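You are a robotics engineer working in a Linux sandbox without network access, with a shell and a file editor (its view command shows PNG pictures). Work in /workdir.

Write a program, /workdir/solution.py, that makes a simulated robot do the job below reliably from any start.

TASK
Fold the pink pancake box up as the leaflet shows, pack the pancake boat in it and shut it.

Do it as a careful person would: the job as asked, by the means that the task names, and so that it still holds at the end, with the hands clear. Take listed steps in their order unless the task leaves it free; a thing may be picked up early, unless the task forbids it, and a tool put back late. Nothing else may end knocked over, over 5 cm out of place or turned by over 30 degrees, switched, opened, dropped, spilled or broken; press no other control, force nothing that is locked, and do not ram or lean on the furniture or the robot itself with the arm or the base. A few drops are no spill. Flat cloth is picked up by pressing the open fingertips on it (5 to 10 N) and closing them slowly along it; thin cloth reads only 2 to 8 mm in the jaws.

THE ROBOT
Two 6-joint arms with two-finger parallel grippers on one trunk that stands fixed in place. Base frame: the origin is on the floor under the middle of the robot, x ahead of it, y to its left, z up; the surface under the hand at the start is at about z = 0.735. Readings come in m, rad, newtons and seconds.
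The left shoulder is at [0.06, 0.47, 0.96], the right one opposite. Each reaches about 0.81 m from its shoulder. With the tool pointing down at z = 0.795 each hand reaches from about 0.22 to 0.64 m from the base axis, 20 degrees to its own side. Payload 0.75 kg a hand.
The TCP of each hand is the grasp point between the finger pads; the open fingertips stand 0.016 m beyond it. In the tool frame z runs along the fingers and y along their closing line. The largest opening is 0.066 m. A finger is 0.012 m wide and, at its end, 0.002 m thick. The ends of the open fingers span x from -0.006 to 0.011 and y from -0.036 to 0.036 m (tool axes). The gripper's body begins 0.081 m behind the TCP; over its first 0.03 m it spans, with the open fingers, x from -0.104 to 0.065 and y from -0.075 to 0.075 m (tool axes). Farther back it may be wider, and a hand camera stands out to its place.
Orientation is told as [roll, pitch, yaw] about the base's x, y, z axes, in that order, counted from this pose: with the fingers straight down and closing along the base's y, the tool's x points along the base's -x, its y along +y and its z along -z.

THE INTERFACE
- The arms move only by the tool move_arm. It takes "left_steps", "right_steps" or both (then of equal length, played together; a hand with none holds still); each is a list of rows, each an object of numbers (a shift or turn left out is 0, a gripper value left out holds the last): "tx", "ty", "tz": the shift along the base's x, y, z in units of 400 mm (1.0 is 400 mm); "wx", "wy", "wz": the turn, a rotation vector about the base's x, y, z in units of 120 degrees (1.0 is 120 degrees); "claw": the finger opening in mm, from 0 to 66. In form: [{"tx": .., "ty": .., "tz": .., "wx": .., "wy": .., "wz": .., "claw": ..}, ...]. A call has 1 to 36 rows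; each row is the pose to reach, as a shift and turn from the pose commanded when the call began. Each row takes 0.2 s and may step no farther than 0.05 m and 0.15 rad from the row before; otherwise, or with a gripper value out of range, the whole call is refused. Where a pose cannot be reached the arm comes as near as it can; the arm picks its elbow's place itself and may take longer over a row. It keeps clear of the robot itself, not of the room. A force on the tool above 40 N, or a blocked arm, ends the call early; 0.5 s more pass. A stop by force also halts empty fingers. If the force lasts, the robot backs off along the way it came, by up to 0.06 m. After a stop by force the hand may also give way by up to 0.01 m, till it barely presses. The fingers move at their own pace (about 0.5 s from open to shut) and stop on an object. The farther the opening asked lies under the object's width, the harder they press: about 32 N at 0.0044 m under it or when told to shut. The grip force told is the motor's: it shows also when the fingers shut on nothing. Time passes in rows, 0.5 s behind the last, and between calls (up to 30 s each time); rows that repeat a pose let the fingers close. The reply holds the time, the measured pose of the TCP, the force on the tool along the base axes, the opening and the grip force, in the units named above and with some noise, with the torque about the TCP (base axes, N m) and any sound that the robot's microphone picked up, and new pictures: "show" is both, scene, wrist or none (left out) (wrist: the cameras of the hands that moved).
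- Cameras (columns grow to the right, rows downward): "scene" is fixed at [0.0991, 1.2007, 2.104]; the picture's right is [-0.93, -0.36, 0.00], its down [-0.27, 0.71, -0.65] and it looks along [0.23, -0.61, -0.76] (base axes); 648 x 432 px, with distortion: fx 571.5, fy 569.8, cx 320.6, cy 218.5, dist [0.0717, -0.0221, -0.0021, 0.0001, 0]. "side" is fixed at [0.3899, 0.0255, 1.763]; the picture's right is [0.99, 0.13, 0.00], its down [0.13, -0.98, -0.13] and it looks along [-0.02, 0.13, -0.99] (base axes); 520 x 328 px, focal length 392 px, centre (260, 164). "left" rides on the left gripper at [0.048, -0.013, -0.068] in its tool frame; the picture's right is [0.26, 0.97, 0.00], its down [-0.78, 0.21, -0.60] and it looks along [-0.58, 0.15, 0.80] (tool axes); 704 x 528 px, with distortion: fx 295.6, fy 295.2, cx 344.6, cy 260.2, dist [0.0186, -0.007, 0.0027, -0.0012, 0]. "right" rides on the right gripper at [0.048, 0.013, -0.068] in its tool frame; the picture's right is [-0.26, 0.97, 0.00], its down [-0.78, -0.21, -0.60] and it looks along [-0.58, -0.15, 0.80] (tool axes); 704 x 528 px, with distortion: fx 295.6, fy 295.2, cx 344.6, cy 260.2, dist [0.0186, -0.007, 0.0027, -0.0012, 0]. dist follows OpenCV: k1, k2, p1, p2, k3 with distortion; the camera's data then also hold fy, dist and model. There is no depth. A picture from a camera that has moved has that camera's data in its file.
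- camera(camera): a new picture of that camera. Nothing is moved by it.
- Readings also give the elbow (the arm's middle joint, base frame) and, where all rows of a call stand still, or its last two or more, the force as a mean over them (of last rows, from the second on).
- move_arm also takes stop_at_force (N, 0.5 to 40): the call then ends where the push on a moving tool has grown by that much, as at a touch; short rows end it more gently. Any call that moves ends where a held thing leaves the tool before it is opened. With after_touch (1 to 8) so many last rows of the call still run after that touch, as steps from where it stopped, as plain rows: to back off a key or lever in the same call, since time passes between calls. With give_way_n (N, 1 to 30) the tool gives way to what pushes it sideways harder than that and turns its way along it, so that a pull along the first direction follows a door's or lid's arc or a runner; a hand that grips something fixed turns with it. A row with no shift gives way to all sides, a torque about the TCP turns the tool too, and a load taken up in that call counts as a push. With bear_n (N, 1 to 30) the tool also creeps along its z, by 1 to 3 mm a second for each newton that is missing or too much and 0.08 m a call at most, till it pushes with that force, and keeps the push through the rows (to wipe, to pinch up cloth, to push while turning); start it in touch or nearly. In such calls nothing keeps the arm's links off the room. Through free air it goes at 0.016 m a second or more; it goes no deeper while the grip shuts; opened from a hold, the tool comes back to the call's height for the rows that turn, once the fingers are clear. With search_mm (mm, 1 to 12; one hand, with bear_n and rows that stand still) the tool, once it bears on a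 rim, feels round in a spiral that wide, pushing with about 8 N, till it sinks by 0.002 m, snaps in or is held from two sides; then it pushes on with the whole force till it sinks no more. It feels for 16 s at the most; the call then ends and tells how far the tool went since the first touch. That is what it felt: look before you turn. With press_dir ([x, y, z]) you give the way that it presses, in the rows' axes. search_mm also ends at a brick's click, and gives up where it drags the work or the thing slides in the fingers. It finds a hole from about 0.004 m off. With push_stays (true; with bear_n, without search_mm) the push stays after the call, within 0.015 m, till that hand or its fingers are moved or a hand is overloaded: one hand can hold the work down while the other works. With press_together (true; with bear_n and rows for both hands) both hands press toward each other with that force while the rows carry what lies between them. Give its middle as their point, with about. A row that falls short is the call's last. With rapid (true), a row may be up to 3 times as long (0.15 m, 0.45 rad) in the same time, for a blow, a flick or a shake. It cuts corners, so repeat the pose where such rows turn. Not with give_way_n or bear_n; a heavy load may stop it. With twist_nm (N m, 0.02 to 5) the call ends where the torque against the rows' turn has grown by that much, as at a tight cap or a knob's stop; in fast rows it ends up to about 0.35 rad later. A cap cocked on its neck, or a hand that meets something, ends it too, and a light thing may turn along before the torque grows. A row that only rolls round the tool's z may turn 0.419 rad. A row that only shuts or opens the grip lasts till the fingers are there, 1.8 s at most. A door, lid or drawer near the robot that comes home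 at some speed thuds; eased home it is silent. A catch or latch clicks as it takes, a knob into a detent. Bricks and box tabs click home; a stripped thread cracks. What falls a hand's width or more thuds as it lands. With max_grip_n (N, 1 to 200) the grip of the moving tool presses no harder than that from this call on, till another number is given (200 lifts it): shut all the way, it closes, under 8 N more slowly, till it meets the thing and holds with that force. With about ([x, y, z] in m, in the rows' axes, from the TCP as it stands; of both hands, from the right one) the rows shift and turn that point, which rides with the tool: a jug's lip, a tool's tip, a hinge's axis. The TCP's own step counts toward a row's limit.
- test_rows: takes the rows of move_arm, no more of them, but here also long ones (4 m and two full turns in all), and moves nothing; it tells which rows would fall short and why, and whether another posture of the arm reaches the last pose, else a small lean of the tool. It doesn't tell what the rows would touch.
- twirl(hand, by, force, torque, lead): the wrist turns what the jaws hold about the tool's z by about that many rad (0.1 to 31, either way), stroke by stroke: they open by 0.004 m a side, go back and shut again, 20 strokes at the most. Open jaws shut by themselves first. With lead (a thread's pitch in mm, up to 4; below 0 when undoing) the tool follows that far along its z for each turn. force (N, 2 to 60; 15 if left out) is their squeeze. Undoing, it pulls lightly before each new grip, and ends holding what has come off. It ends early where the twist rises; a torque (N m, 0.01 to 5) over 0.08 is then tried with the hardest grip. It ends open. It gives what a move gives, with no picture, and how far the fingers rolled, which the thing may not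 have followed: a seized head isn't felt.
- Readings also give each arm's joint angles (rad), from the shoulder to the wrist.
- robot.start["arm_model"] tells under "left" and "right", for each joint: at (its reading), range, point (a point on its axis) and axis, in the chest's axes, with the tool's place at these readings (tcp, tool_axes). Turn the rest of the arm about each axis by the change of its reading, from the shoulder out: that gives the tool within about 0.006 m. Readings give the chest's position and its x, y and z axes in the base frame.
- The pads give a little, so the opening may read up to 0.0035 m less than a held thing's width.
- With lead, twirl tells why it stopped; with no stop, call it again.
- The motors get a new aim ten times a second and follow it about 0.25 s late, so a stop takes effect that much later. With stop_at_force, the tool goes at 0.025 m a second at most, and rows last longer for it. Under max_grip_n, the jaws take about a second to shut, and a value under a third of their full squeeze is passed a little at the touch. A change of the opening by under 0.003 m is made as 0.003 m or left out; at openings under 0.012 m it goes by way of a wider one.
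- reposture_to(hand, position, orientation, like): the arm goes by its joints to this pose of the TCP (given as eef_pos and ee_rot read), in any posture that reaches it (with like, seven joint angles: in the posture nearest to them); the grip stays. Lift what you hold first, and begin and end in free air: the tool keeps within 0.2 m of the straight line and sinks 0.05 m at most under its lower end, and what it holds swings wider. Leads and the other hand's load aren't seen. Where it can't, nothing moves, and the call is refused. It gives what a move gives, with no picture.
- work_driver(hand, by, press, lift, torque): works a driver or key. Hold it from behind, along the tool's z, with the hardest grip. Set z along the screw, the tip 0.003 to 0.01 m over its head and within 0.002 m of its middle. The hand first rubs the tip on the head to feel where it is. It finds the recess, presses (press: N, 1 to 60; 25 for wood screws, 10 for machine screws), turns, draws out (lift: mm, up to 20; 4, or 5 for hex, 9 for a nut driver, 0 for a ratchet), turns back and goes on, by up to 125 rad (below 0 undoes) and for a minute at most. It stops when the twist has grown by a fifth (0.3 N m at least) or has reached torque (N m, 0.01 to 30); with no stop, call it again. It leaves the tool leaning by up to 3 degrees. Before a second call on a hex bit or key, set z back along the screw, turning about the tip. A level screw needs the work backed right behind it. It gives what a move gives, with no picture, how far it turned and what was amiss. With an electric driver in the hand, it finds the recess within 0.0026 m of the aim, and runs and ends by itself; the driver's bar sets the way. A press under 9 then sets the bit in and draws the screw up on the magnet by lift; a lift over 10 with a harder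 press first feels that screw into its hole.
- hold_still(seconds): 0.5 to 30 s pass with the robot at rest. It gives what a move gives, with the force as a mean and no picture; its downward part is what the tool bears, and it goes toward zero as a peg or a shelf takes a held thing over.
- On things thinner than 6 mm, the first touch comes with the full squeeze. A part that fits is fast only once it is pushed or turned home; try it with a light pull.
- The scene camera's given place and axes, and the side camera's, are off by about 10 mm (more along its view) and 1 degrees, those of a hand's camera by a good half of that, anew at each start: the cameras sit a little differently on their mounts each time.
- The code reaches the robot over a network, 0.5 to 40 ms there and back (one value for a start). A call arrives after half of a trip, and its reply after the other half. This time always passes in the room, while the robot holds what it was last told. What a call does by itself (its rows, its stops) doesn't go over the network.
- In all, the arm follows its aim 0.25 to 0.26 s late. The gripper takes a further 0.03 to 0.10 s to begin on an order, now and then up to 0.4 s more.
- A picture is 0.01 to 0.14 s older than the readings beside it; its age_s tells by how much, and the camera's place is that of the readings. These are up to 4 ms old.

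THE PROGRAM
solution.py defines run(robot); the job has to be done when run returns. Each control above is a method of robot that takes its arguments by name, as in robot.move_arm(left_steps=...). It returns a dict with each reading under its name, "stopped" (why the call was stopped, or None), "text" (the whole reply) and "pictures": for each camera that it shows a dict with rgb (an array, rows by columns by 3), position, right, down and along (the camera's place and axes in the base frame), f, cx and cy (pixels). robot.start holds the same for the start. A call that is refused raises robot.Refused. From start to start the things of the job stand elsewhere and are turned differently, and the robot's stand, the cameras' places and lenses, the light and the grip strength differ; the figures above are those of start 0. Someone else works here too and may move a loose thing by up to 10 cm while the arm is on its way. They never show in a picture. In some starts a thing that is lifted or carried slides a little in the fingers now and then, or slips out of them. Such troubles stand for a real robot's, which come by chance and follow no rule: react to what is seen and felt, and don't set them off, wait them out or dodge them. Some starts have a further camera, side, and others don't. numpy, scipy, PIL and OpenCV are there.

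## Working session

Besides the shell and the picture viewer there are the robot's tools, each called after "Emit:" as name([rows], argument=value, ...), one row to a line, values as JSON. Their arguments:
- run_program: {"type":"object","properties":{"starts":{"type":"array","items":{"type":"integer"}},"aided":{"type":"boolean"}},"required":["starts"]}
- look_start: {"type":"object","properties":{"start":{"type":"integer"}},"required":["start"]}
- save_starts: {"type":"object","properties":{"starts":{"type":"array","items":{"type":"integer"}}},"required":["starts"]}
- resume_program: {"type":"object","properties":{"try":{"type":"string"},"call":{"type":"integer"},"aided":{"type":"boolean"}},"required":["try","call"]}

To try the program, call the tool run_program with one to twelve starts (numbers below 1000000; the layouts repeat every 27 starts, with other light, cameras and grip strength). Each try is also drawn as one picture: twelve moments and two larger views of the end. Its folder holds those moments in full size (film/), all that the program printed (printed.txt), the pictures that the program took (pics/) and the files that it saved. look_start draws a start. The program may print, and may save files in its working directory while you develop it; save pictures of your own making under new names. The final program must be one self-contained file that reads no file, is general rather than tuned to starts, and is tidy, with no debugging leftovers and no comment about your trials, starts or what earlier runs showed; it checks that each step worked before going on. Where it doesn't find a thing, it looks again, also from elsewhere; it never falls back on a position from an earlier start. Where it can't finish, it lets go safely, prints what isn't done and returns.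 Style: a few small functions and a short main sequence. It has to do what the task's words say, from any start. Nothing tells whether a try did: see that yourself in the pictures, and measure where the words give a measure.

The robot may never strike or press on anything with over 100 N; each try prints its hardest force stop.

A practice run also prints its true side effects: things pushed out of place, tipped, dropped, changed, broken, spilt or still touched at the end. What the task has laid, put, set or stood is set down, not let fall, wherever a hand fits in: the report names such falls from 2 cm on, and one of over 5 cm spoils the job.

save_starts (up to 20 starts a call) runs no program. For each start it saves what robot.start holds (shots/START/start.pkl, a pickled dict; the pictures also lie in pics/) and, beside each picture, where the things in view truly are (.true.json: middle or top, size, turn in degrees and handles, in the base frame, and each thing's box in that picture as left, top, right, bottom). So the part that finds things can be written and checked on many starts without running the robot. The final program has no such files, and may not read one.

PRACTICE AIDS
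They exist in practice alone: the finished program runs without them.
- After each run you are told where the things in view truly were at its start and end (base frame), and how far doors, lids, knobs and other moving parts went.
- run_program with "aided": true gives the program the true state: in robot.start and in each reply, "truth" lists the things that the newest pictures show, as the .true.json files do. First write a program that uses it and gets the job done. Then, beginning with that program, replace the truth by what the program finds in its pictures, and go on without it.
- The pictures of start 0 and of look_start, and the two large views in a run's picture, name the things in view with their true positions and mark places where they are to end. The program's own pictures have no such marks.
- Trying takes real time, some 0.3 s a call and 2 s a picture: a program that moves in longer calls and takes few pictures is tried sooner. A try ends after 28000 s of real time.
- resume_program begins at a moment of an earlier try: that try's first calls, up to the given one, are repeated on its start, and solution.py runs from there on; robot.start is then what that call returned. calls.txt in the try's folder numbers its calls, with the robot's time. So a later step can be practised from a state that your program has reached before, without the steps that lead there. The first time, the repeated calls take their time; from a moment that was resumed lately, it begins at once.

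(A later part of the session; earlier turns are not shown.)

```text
start 215: the program ran to its end; ended at 1057 s after 413 calls; force stops 0; side effects: none; picture: runs/083_start215/film.png
truly, at the start (base frame, m): pink pancake box middle [0.351, 0.182, 0.736], turned -106.0 degrees; pancake boat middle [0.513, -0.067, 0.753], turned 5.0 degrees; pink pancake box inside top [0.355, 0.18, 0.738], turned -106.0 degrees; pink pancake box left outer wall middle [0.387, 0.304, 0.736], turned to -0.0 degrees (shut 90.0, open 0.0); pink pancake box right inner wall middle [0.297, -0.002, 0.736], turned to 0.0 degrees (shut 90.0, open 0.0); pink pancake box left wall top middle [0.396, 0.335, 0.736], turned to 0.0 degrees (shut 90.0, open 0.0); pink pancake box left front ear middle [0.302, 0.322, 0.736], turned to -0.0 degrees (shut 90.0, open 0.0); pink pancake box right wall top middle [0.306, 0.028, 0.736], turned to 0.0 degrees (shut 90.0, open 0.0); pink pancake box left back ear middle [0.469, 0.273, 0.736], turned to 0.0 degrees (shut 90.0, open 0.0); pink pancake box left inner wall middle [0.405, 0.365, 0.736], turned to 0.0 degrees (shut 90.0, open 0.0); pink pancake box front wall middle [0.267, 0.206, 0.736], turned to 0.0 degrees (shut 90.0, open 0.0); pink pancake box right outer wall middle [0.315, 0.059, 0.736], turned to -0.0 degrees (shut 90.0, open 0.0); pink pancake box back wall middle [0.436, 0.157, 0.736], turned to -0.0 degrees (shut 90.0, open 0.0); pink pancake box right front ear middle [0.234, 0.09, 0.736], turned to -0.0 degrees (shut 90.0, open 0.0); pink pancake box right back ear middle [0.4, 0.041, 0.736], turned to 0.0 degrees (shut 90.0, open 0.0); pink pancake box left lid wing middle [0.55, 0.236, 0.736], turned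 to 0.0 degrees (shut 90.0, open 0.0)
truly, at the end (base frame, m): pink pancake box middle [0.383, -0.001, 0.736], turned -94.0 degrees; pancake boat middle [0.397, -0.002, 0.756], turned 86.0 degrees; pink pancake box right wall top middle [0.376, -0.096, 0.795], turned to 90.4 degrees (shut 90.0, open 0.0); pink pancake box left wall top middle [0.39, 0.094, 0.795], turned to 88.8 degrees (shut 90.0, open 0.0); pink pancake box left front ear middle [0.356, 0.096, 0.765], turned to 89.5 degrees (shut 90.0, open 0.0); pink pancake box right lid wing middle [0.376, -0.089, 0.771], turned to 87.8 degrees (shut 90.0, open 0.0); pink pancake box right outer wall middle [0.376, -0.1, 0.766], turned to 89.6 degrees (shut 90.0, open 0.0); pink pancake box left lid wing middle [0.389, 0.086, 0.771], turned to 88.9 degrees (shut 90.0, open 0.0); pink pancake box right front ear middle [0.343, -0.094, 0.765], turned to 89.9 degrees (shut 90.0, open 0.0); pink pancake box right inner wall middle [0.376, -0.093, 0.766], turned to 90.0 degrees (shut 90.0, open 0.0); pink pancake box left outer wall middle [0.39, 0.097, 0.766], turned to 89.5 degrees (shut 90.0, open 0.0); pink pancake box left inner wall middle [0.389, 0.09, 0.766], turned to 90.5 degrees (shut 90.0, open 0.0); pink pancake box right back ear middle [0.408, -0.098, 0.764], turned to 89.9 degrees (shut 90.0, open 0.0); pink pancake box left back ear middle [0.422, 0.091, 0.764], turned to 89.5 degrees (shut 90.0, open 0.0); pink pancake box lid middle [0.383, -0.001, 0.793], turned to 90.6 degrees (shut 90.0, open 0.0); pink pancake box tuck flap middle [0.327, 0.003, 0.765], turned to 89.6 degrees (shut 90.0, open 0.0)
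truly, parts that move: pink pancake box left outer wall turns from 90 (shut) to 0 (open) degrees: -0 at the start, -0 to 90.8 on the way, 89.5 at the end; pink pancake box right inner wall turns from 90 (shut) to 0 (open) degrees: 0 at the start, 0 to 101.1 on the way, 90 at the end; pink pancake box left wall top turns from 90 (shut) to 0 (open) degrees: 0 at the start, 0 to 98.8 on the way, 88.8 at the end; pink pancake box left front ear turns from 90 (shut) to 0 (open) degrees: -0 at the start, -76.2 to 172 on the way, 89.5 at the end; pink pancake box right wall top turns from 90 (shut) to 0 (open) degrees: 0 at the start, -0.6 to 96.8 on the way, 90.4 at the end; pink pancake box left back ear turns from 90 (shut) to 0 (open) degrees: 0 at the start, 0 to 172 on the way, 89.5 at the end; pink pancake box left inner wall turns from 90 (shut) to 0 (open) degrees: 0 at the start, 0 to 110.4 on the way, 90.5 at the end; pink pancake box front wall turns from 90 (shut) to 0 (open) degrees: 0 at the start, 0 to 160.3 on the way, 89.2 at the end
The boat is packed and the box is shut.

start 216: the program ran to its end; ended at 1163 s after 463 calls; force stops 0; side effects: none; picture: runs/083_start216/film.png
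truly, at the start (base frame, m): pink pancake box middle [0.329, 0.236, 0.736], turned -98.0 degrees; pancake boat middle [0.503, -0.078, 0.753], turned -80.0 degrees; pink pancake box inside top [0.333, 0.235, 0.738], turned -98.0 degrees; pink pancake box right inner wall middle [0.302, 0.046, 0.736], turned to 0.0 degrees (shut 90.0, open 0.0); pink pancake box right wall top middle [0.307, 0.078, 0.736], turned to 0.0 degrees (shut 90.0, open 0.0); pink pancake box left outer wall middle [0.347, 0.362, 0.736], turned to -0.0 degrees (shut 90.0, open 0.0); pink pancake box right back ear middle [0.398, 0.104, 0.736], turned to 0.0 degrees (shut 90.0, open 0.0); pink pancake box left back ear middle [0.432, 0.344, 0.736], turned to 0.0 degrees (shut 90.0, open 0.0); pink pancake box right outer wall middle [0.311, 0.11, 0.736], turned to -0.0 degrees (shut 90.0, open 0.0); pink pancake box left wall top middle [0.352, 0.394, 0.736], turned to 0.0 degrees (shut 90.0, open 0.0); pink pancake box left inner wall middle [0.356, 0.426, 0.736], turned to 0.0 degrees (shut 90.0, open 0.0); pink pancake box back wall middle [0.417, 0.224, 0.736], turned to -0.0 degrees (shut 90.0, open 0.0); pink pancake box left front ear middle [0.26, 0.368, 0.736], turned to -0.0 degrees (shut 90.0, open 0.0); pink pancake box right lid wing middle [0.488, 0.104, 0.736], turned to 0.0 degrees (shut 90.0, open 0.0); pink pancake box front wall middle [0.242, 0.248, 0.736], turned to 0.0 degrees (shut 90.0, open 0.0); pink pancake box left lid wing middle [0.518, 0.319, 0.736], turned to 0.0 degrees (shut 90.0, open 0.0)
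truly, at the end (base frame, m): pink pancake box middle [0.377, -0.002, 0.736], turned -95.0 degrees; pancake boat middle [0.389, -0.005, 0.756], turned -96.0 degrees; pink pancake box inside top [0.381, -0.002, 0.738], turned -95.0 degrees; pink pancake box right wall top middle [0.369, -0.096, 0.794], turned to 90.5 degrees (shut 90.0, open 0.0); pink pancake box left wall top middle [0.385, 0.093, 0.795], turned to 88.6 degrees (shut 90.0, open 0.0); pink pancake box right lid wing middle [0.37, -0.089, 0.771], turned to 87.8 degrees (shut 90.0, open 0.0); pink pancake box right outer wall middle [0.369, -0.1, 0.766], turned to 89.6 degrees (shut 90.0, open 0.0); pink pancake box left front ear middle [0.352, 0.096, 0.765], turned to 89.5 degrees (shut 90.0, open 0.0); pink pancake box right front ear middle [0.336, -0.093, 0.765], turned to 90.0 degrees (shut 90.0, open 0.0); pink pancake box right inner wall middle [0.369, -0.093, 0.766], turned to 89.9 degrees (shut 90.0, open 0.0); pink pancake box left lid wing middle [0.384, 0.086, 0.771], turned to 88.9 degrees (shut 90.0, open 0.0); pink pancake box left outer wall middle [0.385, 0.097, 0.766], turned to 89.5 degrees (shut 90.0, open 0.0); pink pancake box left inner wall middle [0.385, 0.09, 0.766], turned to 90.7 degrees (shut 90.0, open 0.0); pink pancake box right back ear middle [0.401, -0.099, 0.764], turned to 90.0 degrees (shut 90.0, open 0.0); pink pancake box left back ear middle [0.417, 0.091, 0.764], turned to 89.5 degrees (shut 90.0, open 0.0); pink pancake box lid middle [0.377, -0.002, 0.793], turned to 90.9 degrees (shut 90.0, open 0.0)
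truly, parts that move: pink pancake box right inner wall turns from 90 (shut) to 0 (open) degrees: 0 at the start, 0 to 109.8 on the way, 89.9 at the end; pink pancake box right wall top turns from 90 (shut) to 0 (open) degrees: 0 at the start, -1.4 to 96.9 on the way, 90.5 at the end; pink pancake box left outer wall turns from 90 (shut) to 0 (open) degrees: -0 at the start, -0.1 to 90.8 on the way, 89.5 at the end; pink pancake box right back ear turns from 90 (shut) to 0 (open) degrees: 0 at the start, 0 to 172 on the way, 90 at the end; pink pancake box left back ear turns from 90 (shut) to 0 (open) degrees: 0 at the start, 0 to 172 on the way, 89.5 at the end; pink pancake box right outer wall turns from 90 (shut) to 0 (open) degrees: -0 at the start, -0 to 91 on the way, 89.6 at the end; pink pancake box left wall top turns from 90 (shut) to 0 (open) degrees: 0 at the start, 0 to 98.4 on the way, 88.6 at the end; pink pancake box left inner wall turns from 90 (shut) to 0 (open) degrees: 0 at the start, 0 to 109.5 on the way, 90.7 at the end
Letting go: the left hand cannot reach [0.342 0.126 0.032]
Letting go: the left hand cannot reach [0.336 0.121 0.042]
Not done: close
Letting go: shut failed three times

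start 217: the program ran to its end; ended at 1040 s after 403 calls; force stops 0; side effects: none; picture: runs/083_start217/film.png
truly, at the start (base frame, m): pink pancake box middle [0.364, 0.126, 0.736], turned -83.0 degrees; pancake boat middle [0.552, -0.194, 0.753], turned 110.0 degrees; pink pancake box inside top [0.368, 0.126, 0.738], turned -83.0 degrees; beater jar middle [0.535, -0.645, 0.791], turned -90.0 degrees; wooden crank knob middle [0.51, -0.54, 0.753], turned -90.0 degrees; pink pancake box front wall middle [0.277, 0.115, 0.736], turned to 0.0 degrees (shut 90.0, open 0.0); pink pancake box left front ear middle [0.263, 0.236, 0.736], turned to -0.0 degrees (shut 90.0, open 0.0); pink pancake box left outer wall middle [0.349, 0.252, 0.736], turned to -0.0 degrees (shut 90.0, open 0.0); pink pancake box left wall top middle [0.345, 0.284, 0.736], turned to 0.0 degrees (shut 90.0, open 0.0); pink pancake box back wall middle [0.451, 0.136, 0.736], turned to -0.0 degrees (shut 90.0, open 0.0); pink pancake box left back ear middle [0.436, 0.256, 0.736], turned to 0.0 degrees (shut 90.0, open 0.0); pink pancake box left inner wall middle [0.341, 0.316, 0.736], turned to 0.0 degrees (shut 90.0, open 0.0); pink pancake box right front ear middle [0.292, -0.005, 0.736], turned to -0.0 degrees (shut 90.0, open 0.0); beater whisk middle [0.635, -0.529, 0.819], turned -90.0 degrees; pink pancake box right outer wall middle [0.379, -0.001, 0.736], turned to -0.0 degrees (shut 90.0, open 0.0); pink pancake box right wall top middle [0.382, -0.033, 0.736], turned to 0.0 degrees (shut 90.0, open 0.0)
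truly, at the end (base frame, m): pink pancake box middle [0.373, 0.002, 0.736], turned -91.0 degrees; pancake boat middle [0.382, 0.003, 0.756], turned 88.0 degrees; pink pancake box inside top [0.377, 0.002, 0.738], turned -91.0 degrees; pink pancake box right wall top middle [0.371, -0.093, 0.795], turned to 90.4 degrees (shut 90.0, open 0.0); pink pancake box left wall top middle [0.375, 0.097, 0.795], turned to 89.8 degrees (shut 90.0, open 0.0); pink pancake box right lid wing middle [0.371, -0.086, 0.771], turned to 87.7 degrees (shut 90.0, open 0.0); pink pancake box right outer wall middle [0.371, -0.097, 0.766], turned to 89.6 degrees (shut 90.0, open 0.0); pink pancake box left lid wing middle [0.374, 0.089, 0.771], turned to 88.9 degrees (shut 90.0, open 0.0); pink pancake box left outer wall middle [0.375, 0.1, 0.766], turned to 89.5 degrees (shut 90.0, open 0.0); pink pancake box left front ear middle [0.341, 0.098, 0.765], turned to 89.5 degrees (shut 90.0, open 0.0); pink pancake box right front ear middle [0.337, -0.092, 0.765], turned to 90.0 degrees (shut 90.0, open 0.0); pink pancake box right inner wall middle [0.371, -0.09, 0.766], turned to 90.0 degrees (shut 90.0, open 0.0); pink pancake box left inner wall middle [0.375, 0.093, 0.766], turned to 89.5 degrees (shut 90.0, open 0.0); pink pancake box right back ear middle [0.403, -0.094, 0.764], turned to 90.0 degrees (shut 90.0, open 0.0); pink pancake box lid middle [0.373, 0.002, 0.793], turned to 90.6 degrees (shut 90.0, open 0.0); pink pancake box tuck flap middle [0.317, 0.003, 0.765], turned to 89.9 degrees (shut 90.0, open 0.0)
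truly, parts that move: pink pancake box front wall turns from 90 (shut) to 0 (open) degrees: 0 at the start, 0 to 158.3 on the way, 89.2 at the end; pink pancake box left front ear turns from 90 (shut) to 0 (open) degrees: -0 at the start, -69.9 to 170.8 on the way, 89.5 at the end; pink pancake box left outer wall turns from 90 (shut) to 0 (open) degrees: -0 at the start, -0 to 90.8 on the way, 89.5 at the end; pink pancake box left wall top turns from 90 (shut) to 0 (open) degrees: 0 at the start, 0 to 98.8 on the way, 89.8 at the end; pink pancake box back wall turns from 90 (shut) to 0 (open) degrees: -0 at the start, -0 to 91.3 on the way, 91.3 at the end; pink pancake box left back ear turns from 90 (shut) to 0 (open) degrees: 0 at the start, 0 to 172 on the way, 89.5 at the end; pink pancake box left inner wall turns from 90 (shut) to 0 (open) degrees: 0 at the start, 0 to 107.5 on the way, 89.5 at the end; pink pancake box right front ear turns from 90 (shut) to 0 (open) degrees: -0 at the start, -69.9 to 171.8 on the way, 90 at the end
The boat is packed and the box is shut.

start 218: the program ran to its end; ended at 1135 s after 453 calls; force stops 1, the hardest at 40 N; side effects: none; picture: runs/083_start218/film.png
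truly, at the start (base frame, m): pink pancake box middle [0.41, 0.187, 0.736], turned -61.0 degrees; pancake boat middle [0.556, -0.137, 0.753], turned 1.0 degrees; pink pancake box inside top [0.414, 0.189, 0.738], turned -61.0 degrees; pink pancake box left lid wing middle [0.511, 0.367, 0.736], turned to 0.0 degrees (shut 90.0, open 0.0); pink pancake box left back ear middle [0.427, 0.335, 0.736], turned to 0.0 degrees (shut 90.0, open 0.0); pink pancake box left outer wall middle [0.348, 0.298, 0.736], turned to -0.0 degrees (shut 90.0, open 0.0); pink pancake box lid middle [0.563, 0.272, 0.736], turned to -0.0 degrees (shut 90.0, open 0.0); pink pancake box left wall top middle [0.332, 0.326, 0.736], turned to 0.0 degrees (shut 90.0, open 0.0); pink pancake box back wall middle [0.487, 0.23, 0.736], turned to -0.0 degrees (shut 90.0, open 0.0); pink pancake box left inner wall middle [0.317, 0.354, 0.736], turned to 0.0 degrees (shut 90.0, open 0.0); pink pancake box tuck flap middle [0.635, 0.312, 0.736], turned to -0.0 degrees (shut 90.0, open 0.0); beater jar middle [0.585, -0.545, 0.791], turned -90.0 degrees; pink pancake box left front ear middle [0.276, 0.25, 0.736], turned to -0.0 degrees (shut 90.0, open 0.0); pink pancake box right lid wing middle [0.617, 0.178, 0.736], turned to 0.0 degrees (shut 90.0, open 0.0); pink pancake box right back ear middle [0.545, 0.124, 0.736], turned to 0.0 degrees (shut 90.0, open 0.0); pink pancake box front wall middle [0.334, 0.144, 0.736], turned to 0.0 degrees (shut 90.0, open 0.0)
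truly, at the end (base frame, m): pink pancake box middle [0.367, -0.007, 0.736], turned -91.0 degrees; pancake boat middle [0.378, -0.008, 0.756], turned 88.0 degrees; pink pancake box inside top [0.371, -0.007, 0.738], turned -91.0 degrees; pink pancake box right wall top middle [0.365, -0.102, 0.795], turned to 89.7 degrees (shut 90.0, open 0.0); pink pancake box left wall top middle [0.368, 0.088, 0.795], turned to 89.9 degrees (shut 90.0, open 0.0); pink pancake box right lid wing middle [0.365, -0.095, 0.771], turned to 87.7 degrees (shut 90.0, open 0.0); pink pancake box right outer wall middle [0.365, -0.105, 0.766], turned to 89.6 degrees (shut 90.0, open 0.0); pink pancake box right front ear middle [0.332, -0.101, 0.765], turned to 89.9 degrees (shut 90.0, open 0.0); pink pancake box left lid wing middle [0.368, 0.081, 0.771], turned to 88.9 degrees (shut 90.0, open 0.0); pink pancake box left outer wall middle [0.368, 0.092, 0.766], turned to 89.5 degrees (shut 90.0, open 0.0); pink pancake box left front ear middle [0.335, 0.089, 0.765], turned to 89.5 degrees (shut 90.0, open 0.0); pink pancake box right inner wall middle [0.365, -0.099, 0.766], turned to 90.7 degrees (shut 90.0, open 0.0); pink pancake box left inner wall middle [0.368, 0.085, 0.766], turned to 89.4 degrees (shut 90.0, open 0.0); pink pancake box right back ear middle [0.398, -0.102, 0.764], turned to 90.0 degrees (shut 90.0, open 0.0); pink pancake box left back ear middle [0.401, 0.088, 0.764], turned to 89.5 degrees (shut 90.0, open 0.0); pink pancake box lid middle [0.367, -0.007, 0.792], turned to 90.8 degrees (shut 90.0, open 0.0)
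truly, parts that move: pink pancake box left lid wing turns from 90 (shut) to 0 (open) degrees: 0 at the start, -0.3 to 90.1 on the way, 88.9 at the end; pink pancake box left back ear turns from 90 (shut) to 0 (open) degrees: 0 at the start, 0 to 172 on the way, 89.5 at the end; pink pancake box left outer wall turns from 90 (shut) to 0 (open) degrees: -0 at the start, -0 to 90.8 on the way, 89.5 at the end; pink pancake box lid turns from 90 (shut) to 0 (open) degrees: -0 at the start, -36.2 to 91.2 on the way, 90.8 at the end; pink pancake box left wall top turns from 90 (shut) to 0 (open) degrees: 0 at the start, 0 to 98.6 on the way, 89.9 at the end; pink pancake box back wall turns from 90 (shut) to 0 (open) degrees: -0 at the start, -0 to 91.3 on the way, 91.2 at the end; pink pancake box left inner wall turns from 90 (shut) to 0 (open) degrees: 0 at the start, 0 to 100.2 on the way, 89.4 at the end; pink pancake box tuck flap turns from 90 (shut) to 0 (open) degrees: -0 at the start, -0.2 to 150.7 on the way, 89.6 at the end
Letting go: stopped in row 11 (left hand): the force on the tool passed its limit at 40 N (the readings are from after the stop); the commanded pose is now the measured one
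The boat is packed and the box is shut.

start 219: the program ran to its end; ended at 1134 s after 455 calls; force stops 0; side effects: none; picture: runs/083_start219/film.png
truly, at the start (base frame, m): pink pancake box middle [0.319, 0.164, 0.736], turned -64.0 degrees; pancake boat middle [0.505, -0.126, 0.753], turned 19.0 degrees; pink pancake box inside top [0.323, 0.166, 0.738], turned -64.0 degrees; pink pancake box back wall middle [0.399, 0.203, 0.736], turned to -0.0 degrees (shut 90.0, open 0.0); pink pancake box lid middle [0.476, 0.241, 0.736], turned to -0.0 degrees (shut 90.0, open 0.0); pink pancake box left back ear middle [0.344, 0.311, 0.736], turned to 0.0 degrees (shut 90.0, open 0.0); pink pancake box left lid wing middle [0.43, 0.339, 0.736], turned to 0.0 degrees (shut 90.0, open 0.0); pink pancake box left outer wall middle [0.264, 0.279, 0.736], turned to -0.0 degrees (shut 90.0, open 0.0); pink pancake box tuck flap middle [0.551, 0.277, 0.736], turned to -0.0 degrees (shut 90.0, open 0.0); pink pancake box right lid wing middle [0.525, 0.144, 0.736], turned to 0.0 degrees (shut 90.0, open 0.0); pink pancake box left wall top middle [0.249, 0.308, 0.736], turned to 0.0 degrees (shut 90.0, open 0.0); pink pancake box right back ear middle [0.45, 0.093, 0.736], turned to 0.0 degrees (shut 90.0, open 0.0); pink pancake box left inner wall middle [0.236, 0.337, 0.736], turned to 0.0 degrees (shut 90.0, open 0.0); pink pancake box right outer wall middle [0.375, 0.05, 0.736], turned to -0.0 degrees (shut 90.0, open 0.0); pink pancake box front wall middle [0.24, 0.126, 0.736], turned to 0.0 degrees (shut 90.0, open 0.0); pink pancake box right front ear middle [0.294, 0.018, 0.736], turned to -0.0 degrees (shut 90.0, open 0.0)
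truly, at the end (base frame, m): pink pancake box middle [0.37, -0.002, 0.736], turned -93.0 degrees; pancake boat middle [0.381, -0.006, 0.756], turned 86.0 degrees; pink pancake box left wall top middle [0.376, 0.093, 0.795], turned to 88.3 degrees (shut 90.0, open 0.0); pink pancake box right wall top middle [0.364, -0.097, 0.795], turned to 90.0 degrees (shut 90.0, open 0.0); pink pancake box left front ear middle [0.342, 0.095, 0.765], turned to 89.5 degrees (shut 90.0, open 0.0); pink pancake box left lid wing middle [0.375, 0.085, 0.771], turned to 88.9 degrees (shut 90.0, open 0.0); pink pancake box right lid wing middle [0.364, -0.09, 0.771], turned to 87.8 degrees (shut 90.0, open 0.0); pink pancake box left outer wall middle [0.376, 0.096, 0.766], turned to 89.5 degrees (shut 90.0, open 0.0); pink pancake box right outer wall middle [0.364, -0.101, 0.766], turned to 89.6 degrees (shut 90.0, open 0.0); pink pancake box left inner wall middle [0.375, 0.089, 0.766], turned to 91.0 degrees (shut 90.0, open 0.0); pink pancake box right inner wall middle [0.364, -0.094, 0.766], turned to 90.4 degrees (shut 90.0, open 0.0); pink pancake box right front ear middle [0.331, -0.095, 0.765], turned to 90.0 degrees (shut 90.0, open 0.0); pink pancake box right back ear middle [0.396, -0.099, 0.764], turned to 90.0 degrees (shut 90.0, open 0.0); pink pancake box left back ear middle [0.408, 0.091, 0.764], turned to 89.5 degrees (shut 90.0, open 0.0); pink pancake box lid middle [0.37, -0.002, 0.793], turned to 90.6 degrees (shut 90.0, open 0.0); pink pancake box tuck flap middle [0.314, 0.001, 0.765], turned to 89.7 degrees (shut 90.0, open 0.0)
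truly, parts that move: pink pancake box back wall turns from 90 (shut) to 0 (open) degrees: -0 at the start, -0 to 91.3 on the way, 91.3 at the end; pink pancake box lid turns from 90 (shut) to 0 (open) degrees: -0 at the start, -39.2 to 91.1 on the way, 90.6 at the end; pink pancake box left back ear turns from 90 (shut) to 0 (open) degrees: 0 at the start, 0 to 172 on the way, 89.5 at the end; pink pancake box left lid wing turns from 90 (shut) to 0 (open) degrees: 0 at the start, 0 to 90.3 on the way, 88.9 at the end; pink pancake box left outer wall turns from 90 (shut) to 0 (open) degrees: -0 at the start, -0.2 to 90.8 on the way, 89.5 at the end; pink pancake box tuck flap turns from 90 (shut) to 0 (open) degrees: -0 at the start, -0.7 to 151.3 on the way, 89.7 at the end; pink pancake box right lid wing turns from 90 (shut) to 0 (open) degrees: 0 at the start, -1.4 to 90.8 on the way, 87.8 at the end; pink pancake box left wall top turns from 90 (shut) to 0 (open) degrees: 0 at the start, -0.5 to 98.9 on the way, 88.3 at the end
Letting go: the left flap, the back wall or the lid is not ready
The boat is packed and the box is shut.
```

```bash
cd /workdir; ls; ls runs | tail -30; cat prog/a_core.py
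```

```text
__pycache__
keep
lg.sh
lp.sh
mk.sh
pics
prog
runs
shots
sm.sh
solution.py
src
start0
tmp
073_start51
073_start52
074_start36
075_start36
076_start52
077_start52
078_start36
079_start200
079_start201
079_start202
079_start203
079_start204
079_start205
079_start206
079_start207
079_start208
079_start209
080_start43
081_start43
082_start43
083_start210
083_start211
083_start212
083_start213
083_start214
083_start215
083_start216
083_start217
083_start218
083_start219
"""Fold the pink pancake box, pack the pancake boat in it and shut it.

Places on the box are in mm and degrees, from the middle of its floor: u toward the lid, v to the left, z up from the table.
"""
import re
from contextlib import suppress

import cv2
import numpy as np
from scipy.ndimage import map_coordinates
from scipy.optimize import least_squares
from scipy.spatial.transform import Rotation

MM = 1e-3
UP = np.array([0.0, 0.0, 1.0])
TABLE = 0.735


class Mishap(Exception):
    """A step went wrong and may be tried again."""


class Unfinished(Exception):
    """The job cannot be finished."""


# ---------------------------------------------------------------- geometry

inv, norm = np.linalg.inv, np.linalg.norm


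def unit(v):
    return v / norm(v, axis=-1, keepdims=True)


def heading(angle):
    return np.array([np.cos(np.radians(angle)), np.sin(np.radians(angle)), 0])


def rotation(vec):
    return cv2.Rodrigues(np.asarray(vec, float))[0]


def frame(R=np.eye(3), p=(0, 0, 0)):
    T = np.eye(4)
    T[:3, :3], T[:3, 3] = R, p
    return T


def twist(x):
    return frame(rotation(x[:3]), x[3:6])


def hinge(axis, point, angle):
    R = rotation(np.multiply(axis, angle))
    return frame(R, point - R @ point)


def about(axis, point, angle):
    return hinge(axis, np.array(point) * MM, np.radians(angle))


def shift(u=0, v=0, z=0):
    return frame(p=np.array([u, v, z]) * MM)


def flat(u, v, yaw=0):
    return shift(u, v) @ about(UP, (0, 0, 0), yaw)


def yaw_of(pose):
    return np.degrees(np.arctan2(-pose[0, 1], pose[1, 1]))


def apply(T, points):
    return np.asarray(points) @ T[:3, :3].T + T[:3, 3]


def gap(A, B):
    """Shift and turn that lead from pose A to pose B."""
    return B[:3, 3] - A[:3, 3], Rotation.from_matrix(B[:3, :3] @ A[:3, :3].T).as_rotvec()


def near(A, B, distance, angle):
    move, turn = gap(A, B)
    return norm(move) < distance * MM and norm(turn) < np.radians(angle)


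def blend(A, B, k):
    move, turn = gap(A, B)
    return frame(rotation(turn * k) @ A[:3, :3], A[:3, 3] + move * k)


def raised(pose, height):
    return shift(z=height) @ pose


def lifted(pose, height):
    return raised(pose, max(0, height - pose[2, 3] / MM))


# ---------------------------------------------------------------- arms

DOWN = np.diag([-1.0, 1.0, -1.0])
TIP = np.array([3.4, 0.0, 16.0]) * MM                       # between the fingertips, in the tool's frame
JOINTS = [0, 1, 3, 4, 5, 6]
SLACK = np.array([1, 1.2, 1.5, 4, 3, 6]) * MM               # per joint, rad: changes too small to chase,
DROOP = np.array([0, -14.7, -8.7, 0, 0, 0]) * MM            # sag under the arm's weight,
DEAD_BAND = np.array([3.1, 11.8, 8.2, 2.2, 3, 2.8]) * MM    # and lag from friction
STIFFNESS = np.array([70, 240, 230, 30, 100, 10])           # N m / rad


def hand(u, v, z, spin=0, lean=0, toward=0):
    """Fingertip pose: the wrist leans toward the heading `toward`."""
    R = rotation(np.radians(lean) * heading(toward + 90)) @ rotation(np.radians(spin) * UP) @ DOWN
    return frame(R, np.array([u, v, z]) * MM)


def mirrored(arm, u, v, z, spin=0, lean=0, toward=0):
    """A pose given for the left hand, or its mirror image for the right one."""
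    return hand(u, arm.side * v, z, arm.side * spin, lean, arm.side * toward)


def finger(pose, side, claw):
    """Hand pose that puts the inner edge of one fingertip (side +1 or -1 along the tool's y) at `pose`."""
    return pose @ shift(v=-side * claw / 2)


def at(pose, push=(0, 0, 0), claw=None):
    """A waypoint: the pose, the force to push with there, and the opening (as before if left out)."""
    return pose if isinstance(pose, tuple) else (pose, np.array(push, float), claw)


class Arm:
    """One arm, with a model of its soft joints. Poses are those of the point between the fingertips."""

    def __init__(self, name, start):
        model, chest, picture = start["arm_model"][name], np.array(start["chest position"]), start["pictures"][name]
        self.name, self.side = name, 1 if name == "left" else -1
        self.axes = unit(np.array(model["axis"])[JOINTS])
        self.points = np.array(model["point"])[JOINTS] + chest
        self.limits = np.array(model["range"])[JOINTS]
        self.q0 = np.array(model["at"])[JOINTS]
        R = Rotation.from_matrix(np.transpose(model["tool_axes"])).as_matrix()
        self.tip0 = frame(R, model["tcp"] + chest + R @ TIP)
        self.base, self.zero = frame(p=-TABLE * UP), np.zeros(6)
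        self.read(start)
        R = Rotation.from_matrix(np.transpose([picture["right"], picture["down"], picture["along"]])).as_matrix()
        self.mount = inv(self.chain(self.q)[0]) @ frame(R, picture["position"])
        self.balance = white_balance(picture["rgb"])
        self.aim, self.trim, self.claw, self.holding = self.q, np.zeros(6), 66, False
        self.relax()

    def relax(self):
        self.goal, self.way, self.push = self.pose(), np.zeros(6), np.zeros(3)

    def chain(self, q):
        """Fingertip pose and Jacobian at these joint angles."""
        T, axes, points = np.eye(4), [], []
        for axis, point, angle in zip(self.axes, self.points, q - self.q0):
            axes.append(T[:3, :3] @ axis)
            points.append(apply(T, point))
            T = T @ hinge(axis, point, angle)
        T = T @ self.tip0
        return T, np.hstack([np.cross(axes, T[:3, 3] - points), axes]).T

    def solve(self, goal, q):
        for _ in range(40):
            T, J = self.chain(q)
            miss = np.concatenate(gap(T, goal))
            if np.abs(miss).max() < 1e-5:
                return q
            step = np.linalg.solve(J.T @ J + 1e-6 * np.eye(6), J.T @ miss)
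            q = q + step / max(1, np.abs(step).max() / 0.3)
        return None

    def read(self, reply):
        R = Rotation.from_euler("xyz", reply[self.name + "_ee_rot"]).as_matrix() @ DOWN
        q = np.array(reply[self.name + "_joint angles"])[JOINTS]
        exact = self.solve(frame(R, reply[self.name + "_eef_pos"] + R @ TIP), q)
        self.q = q if exact is None else exact
        self.width, self.force = reply[self.name + "_width"] / MM, norm(reply[self.name + "_wrist_force"])

    def pose(self):
        return self.base @ self.chain(self.q + self.zero)[0]

    def room(self, pose):
        """About how many degrees the shoulder stays clear of its stop."""
        wrist = apply(inv(self.base) @ pose, [0, 0, -0.216]) - self.points[1]
        return np.degrees(np.arccos(min(1, norm(wrist) / 0.606)) + min(0, np.arcsin(unit(wrist)[2]))) - 9.6

    def joints(self, goal, start):
        q = self.solve(inv(self.base) @ goal, start + self.zero)
        if q is None or np.any(np.abs(q - self.zero - self.limits.mean(1)) > np.ptp(self.limits, axis=1) / 2 - 0.03):
            raise Mishap(f"the {self.name} hand cannot reach {goal[:3, 3].round(3)}")
        return q - self.zero

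    def lag(self, q):
        """How far the aim must lead the joints to hold them at q with the wanted push."""
        T, J = self.chain(q)
        lever = J[2] + np.cross(J[3:].T, -0.16 * T[:3, 2])[:, 2]
        load = np.array([1, lever[1] / -0.4, lever[2] / -0.265, 1, 1, 1])
        return load * (DROOP + DEAD_BAND * self.way) + J[:3].T @ self.push / STIFFNESS

    def trace(self, waypoints, speed):
        """Rows through waypoints, at most `speed` mm apart and easing into the last."""
        path = [(self.goal, self.push, self.claw)]
        for left, point in enumerate(waypoints, 1 - len(waypoints)):
            (A, a, c), (B, b, d) = path[-1], at(point)
            d = c if d is None else d
            move, turn = map(norm, gap(A, B))
            count = np.ceil(max(move / MM / speed, turn / min(0.1, 0.012 * speed), norm(b - a) / 4, abs(d - c) / 20, 1e-6))
            steps = np.arange(1, count + 1)
            if left == 0 and move / count > 6 * MM:
                steps = np.r_[steps[:-1], count - 0.4, count - 0.12, count]
            path += [(blend(A, B, k), a + (b - a) * k, c + (d - c) * k) for k in steps / count]
        return path[1:]

    def follows(self, waypoints):
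        """Whether the joints can follow the waypoints without the wrist going straight."""
        chain = [self.q]
        try:
            for pose, _, _ in self.trace(waypoints, 25):
                chain.append(self.joints(pose, chain[-1]))
        except Mishap:
            return False
        return min(q[4] for q in chain) > min(0.17, self.q[4] - 0.03)

    def lead(self, path):
        """Joint aims and openings that follow a path of (pose, push, claw)."""
        chain = [self.joints(self.goal, self.q) if self.push.any() else self.q]
        for pose, _, _ in path:
            chain.append(self.joints(pose, chain[-1]))
        q, aims = chain[0], []
        for last, wanted, (self.goal, self.push, self.claw) in zip(chain, chain[1:], path):
            moving = np.abs(wanted - q) > SLACK
            self.way = np.where(moving, np.sign(wanted - q), self.way)
            self.trim = self.trim * np.exp(-np.abs(wanted - last) / 0.1)
            q = np.where(moving, wanted, q)
            aims.append((wanted + self.lag(wanted) + self.trim, self.claw))
        return aims

    def learn(self, before):
        """Trim the aims by how far the joints really trail them."""
        surprise = self.aim - self.q - self.lag(self.q) - self.trim
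        telling = ((self.q - before) * self.way > MM) | (surprise * self.way > 0)
        self.trim = np.clip(self.trim + 0.8 * surprise * telling, -0.015, 0.015)

    def rows(self, aims):
        tcp = frame(p=-TIP)
        first, rows = self.chain(self.aim)[0] @ tcp, []
        for aim, claw in aims:
            move, turn = gap(first, self.chain(aim)[0] @ tcp)
            values = np.r_[move / 0.4, turn / np.radians(120), np.clip(claw, 0, 66)]
            rows.append(dict(zip(("tx", "ty", "tz", "wx", "wy", "wz", "claw"), values.tolist())))
        return rows


class Rig:
    """Both arms, and what is known of the box: its pose and the angles of the creases that have been worked."""

    def __init__(self, robot):
        self.robot, self.clicks = robot, 0
        self.arms = self.left, self.right = Arm("left", robot.start), Arm("right", robot.start)
        self.box, self.angles = np.eye(4), {}

    def other(self, arm):
        return self.right if arm is self.left else self.left

    def note(self, reply):
        """Take in the readings; gives why the call was stopped or fell short, if it did."""
        self.clicks += reply["text"].count("click")
        for arm in self.arms:
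            arm.read(reply)
        return reply["stopped"] or next((key for key in reply if "out of reach" in key and "short by 0.0 m" not in str(reply[key])), None)

    def sync(self, arm):
        """Order the arm to where it is, so that later shifts count from a known aim."""
        for _ in range(3):
            arm.aim = arm.q + DROOP
            tcp = arm.chain(arm.aim)[0] @ frame(p=-TIP)
            turn = Rotation.from_matrix(tcp[:3, :3] @ DOWN).as_euler("xyz")
            like = np.insert(arm.aim, 2, 0).tolist()
            if not self.note(self.robot.reposture_to(hand=arm.name, position=tcp[:3, 3].tolist(), orientation=turn.tolist(), like=like)):
                return

    def play(self, aims, **options):
        """Send joint aims, 36 rows a call."""
        while aims:
            count = min(36, max(map(len, aims.values())))
            part = {arm: (a + a[-1:] * count)[:count] for arm, a in aims.items()}
            stop = self.note(self.robot.move_arm(**{arm.name + "_steps": arm.rows(a) for arm, a in part.items()}, **options))
            if stop:
                aims = self.after_stop(stop, aims)
                continue
            for arm in part:
                arm.aim = part[arm][-1][0]
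            aims = {arm: a[count:] for arm, a in aims.items() if a[count:]}

    def after_stop(self, stop, aims):
        """A stop drops both arms' aims. Gives the rows left, if card only sprang out of fingers that were not to hold it."""
        aims = {arm: aims.get(arm, [(arm.aim, arm.claw)]) for arm in self.arms}
        sprung = re.search(r"row (\d+) \((\w+) hand\): the held thing left", stop)
        for arm in self.arms:
            self.sync(arm)
        if sprung and not getattr(self, sprung[2]).holding:
            aims = {arm: a[min(int(sprung[1]), len(a)) - 1:] for arm, a in aims.items()}
            return {arm: [((arm.aim + a[0][0]) / 2, a[0][1])] + a for arm, a in aims.items()}
        for arm in self.arms:
            arm.relax()
        raise Mishap(stop)

    def move(self, paths, speed=25, free=True):
        """Lead hands through waypoints; `free` tells that they end touching nothing."""
        before = {arm: arm.q for arm in paths}
        self.play({arm: arm.lead(arm.trace(waypoints, speed)) for arm, waypoints in paths.items()})
        for arm in paths:
            arm.holding &= arm.claw == 0
            if free and not arm.push.any():
                arm.learn(before[arm])

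    def settle(self, arm):
        """Creep until the fingertips are where they should be."""
        for _ in range(3):
            if not near(arm.pose(), arm.goal, 1.2, 10):
                self.move({arm: [arm.goal]})

    def grip(self, arm, claw, **options):
        arm.claw, arm.holding = claw, arm.holding and claw == 0
        self.play({arm: [(arm.aim, claw)] * 3}, **options)

    def wait(self, seconds):
        self.note(self.robot.hold_still(seconds=seconds))

    def look(self, arm):
        return View(self.robot.camera(camera=arm.name)["pictures"][arm.name], arm)
```

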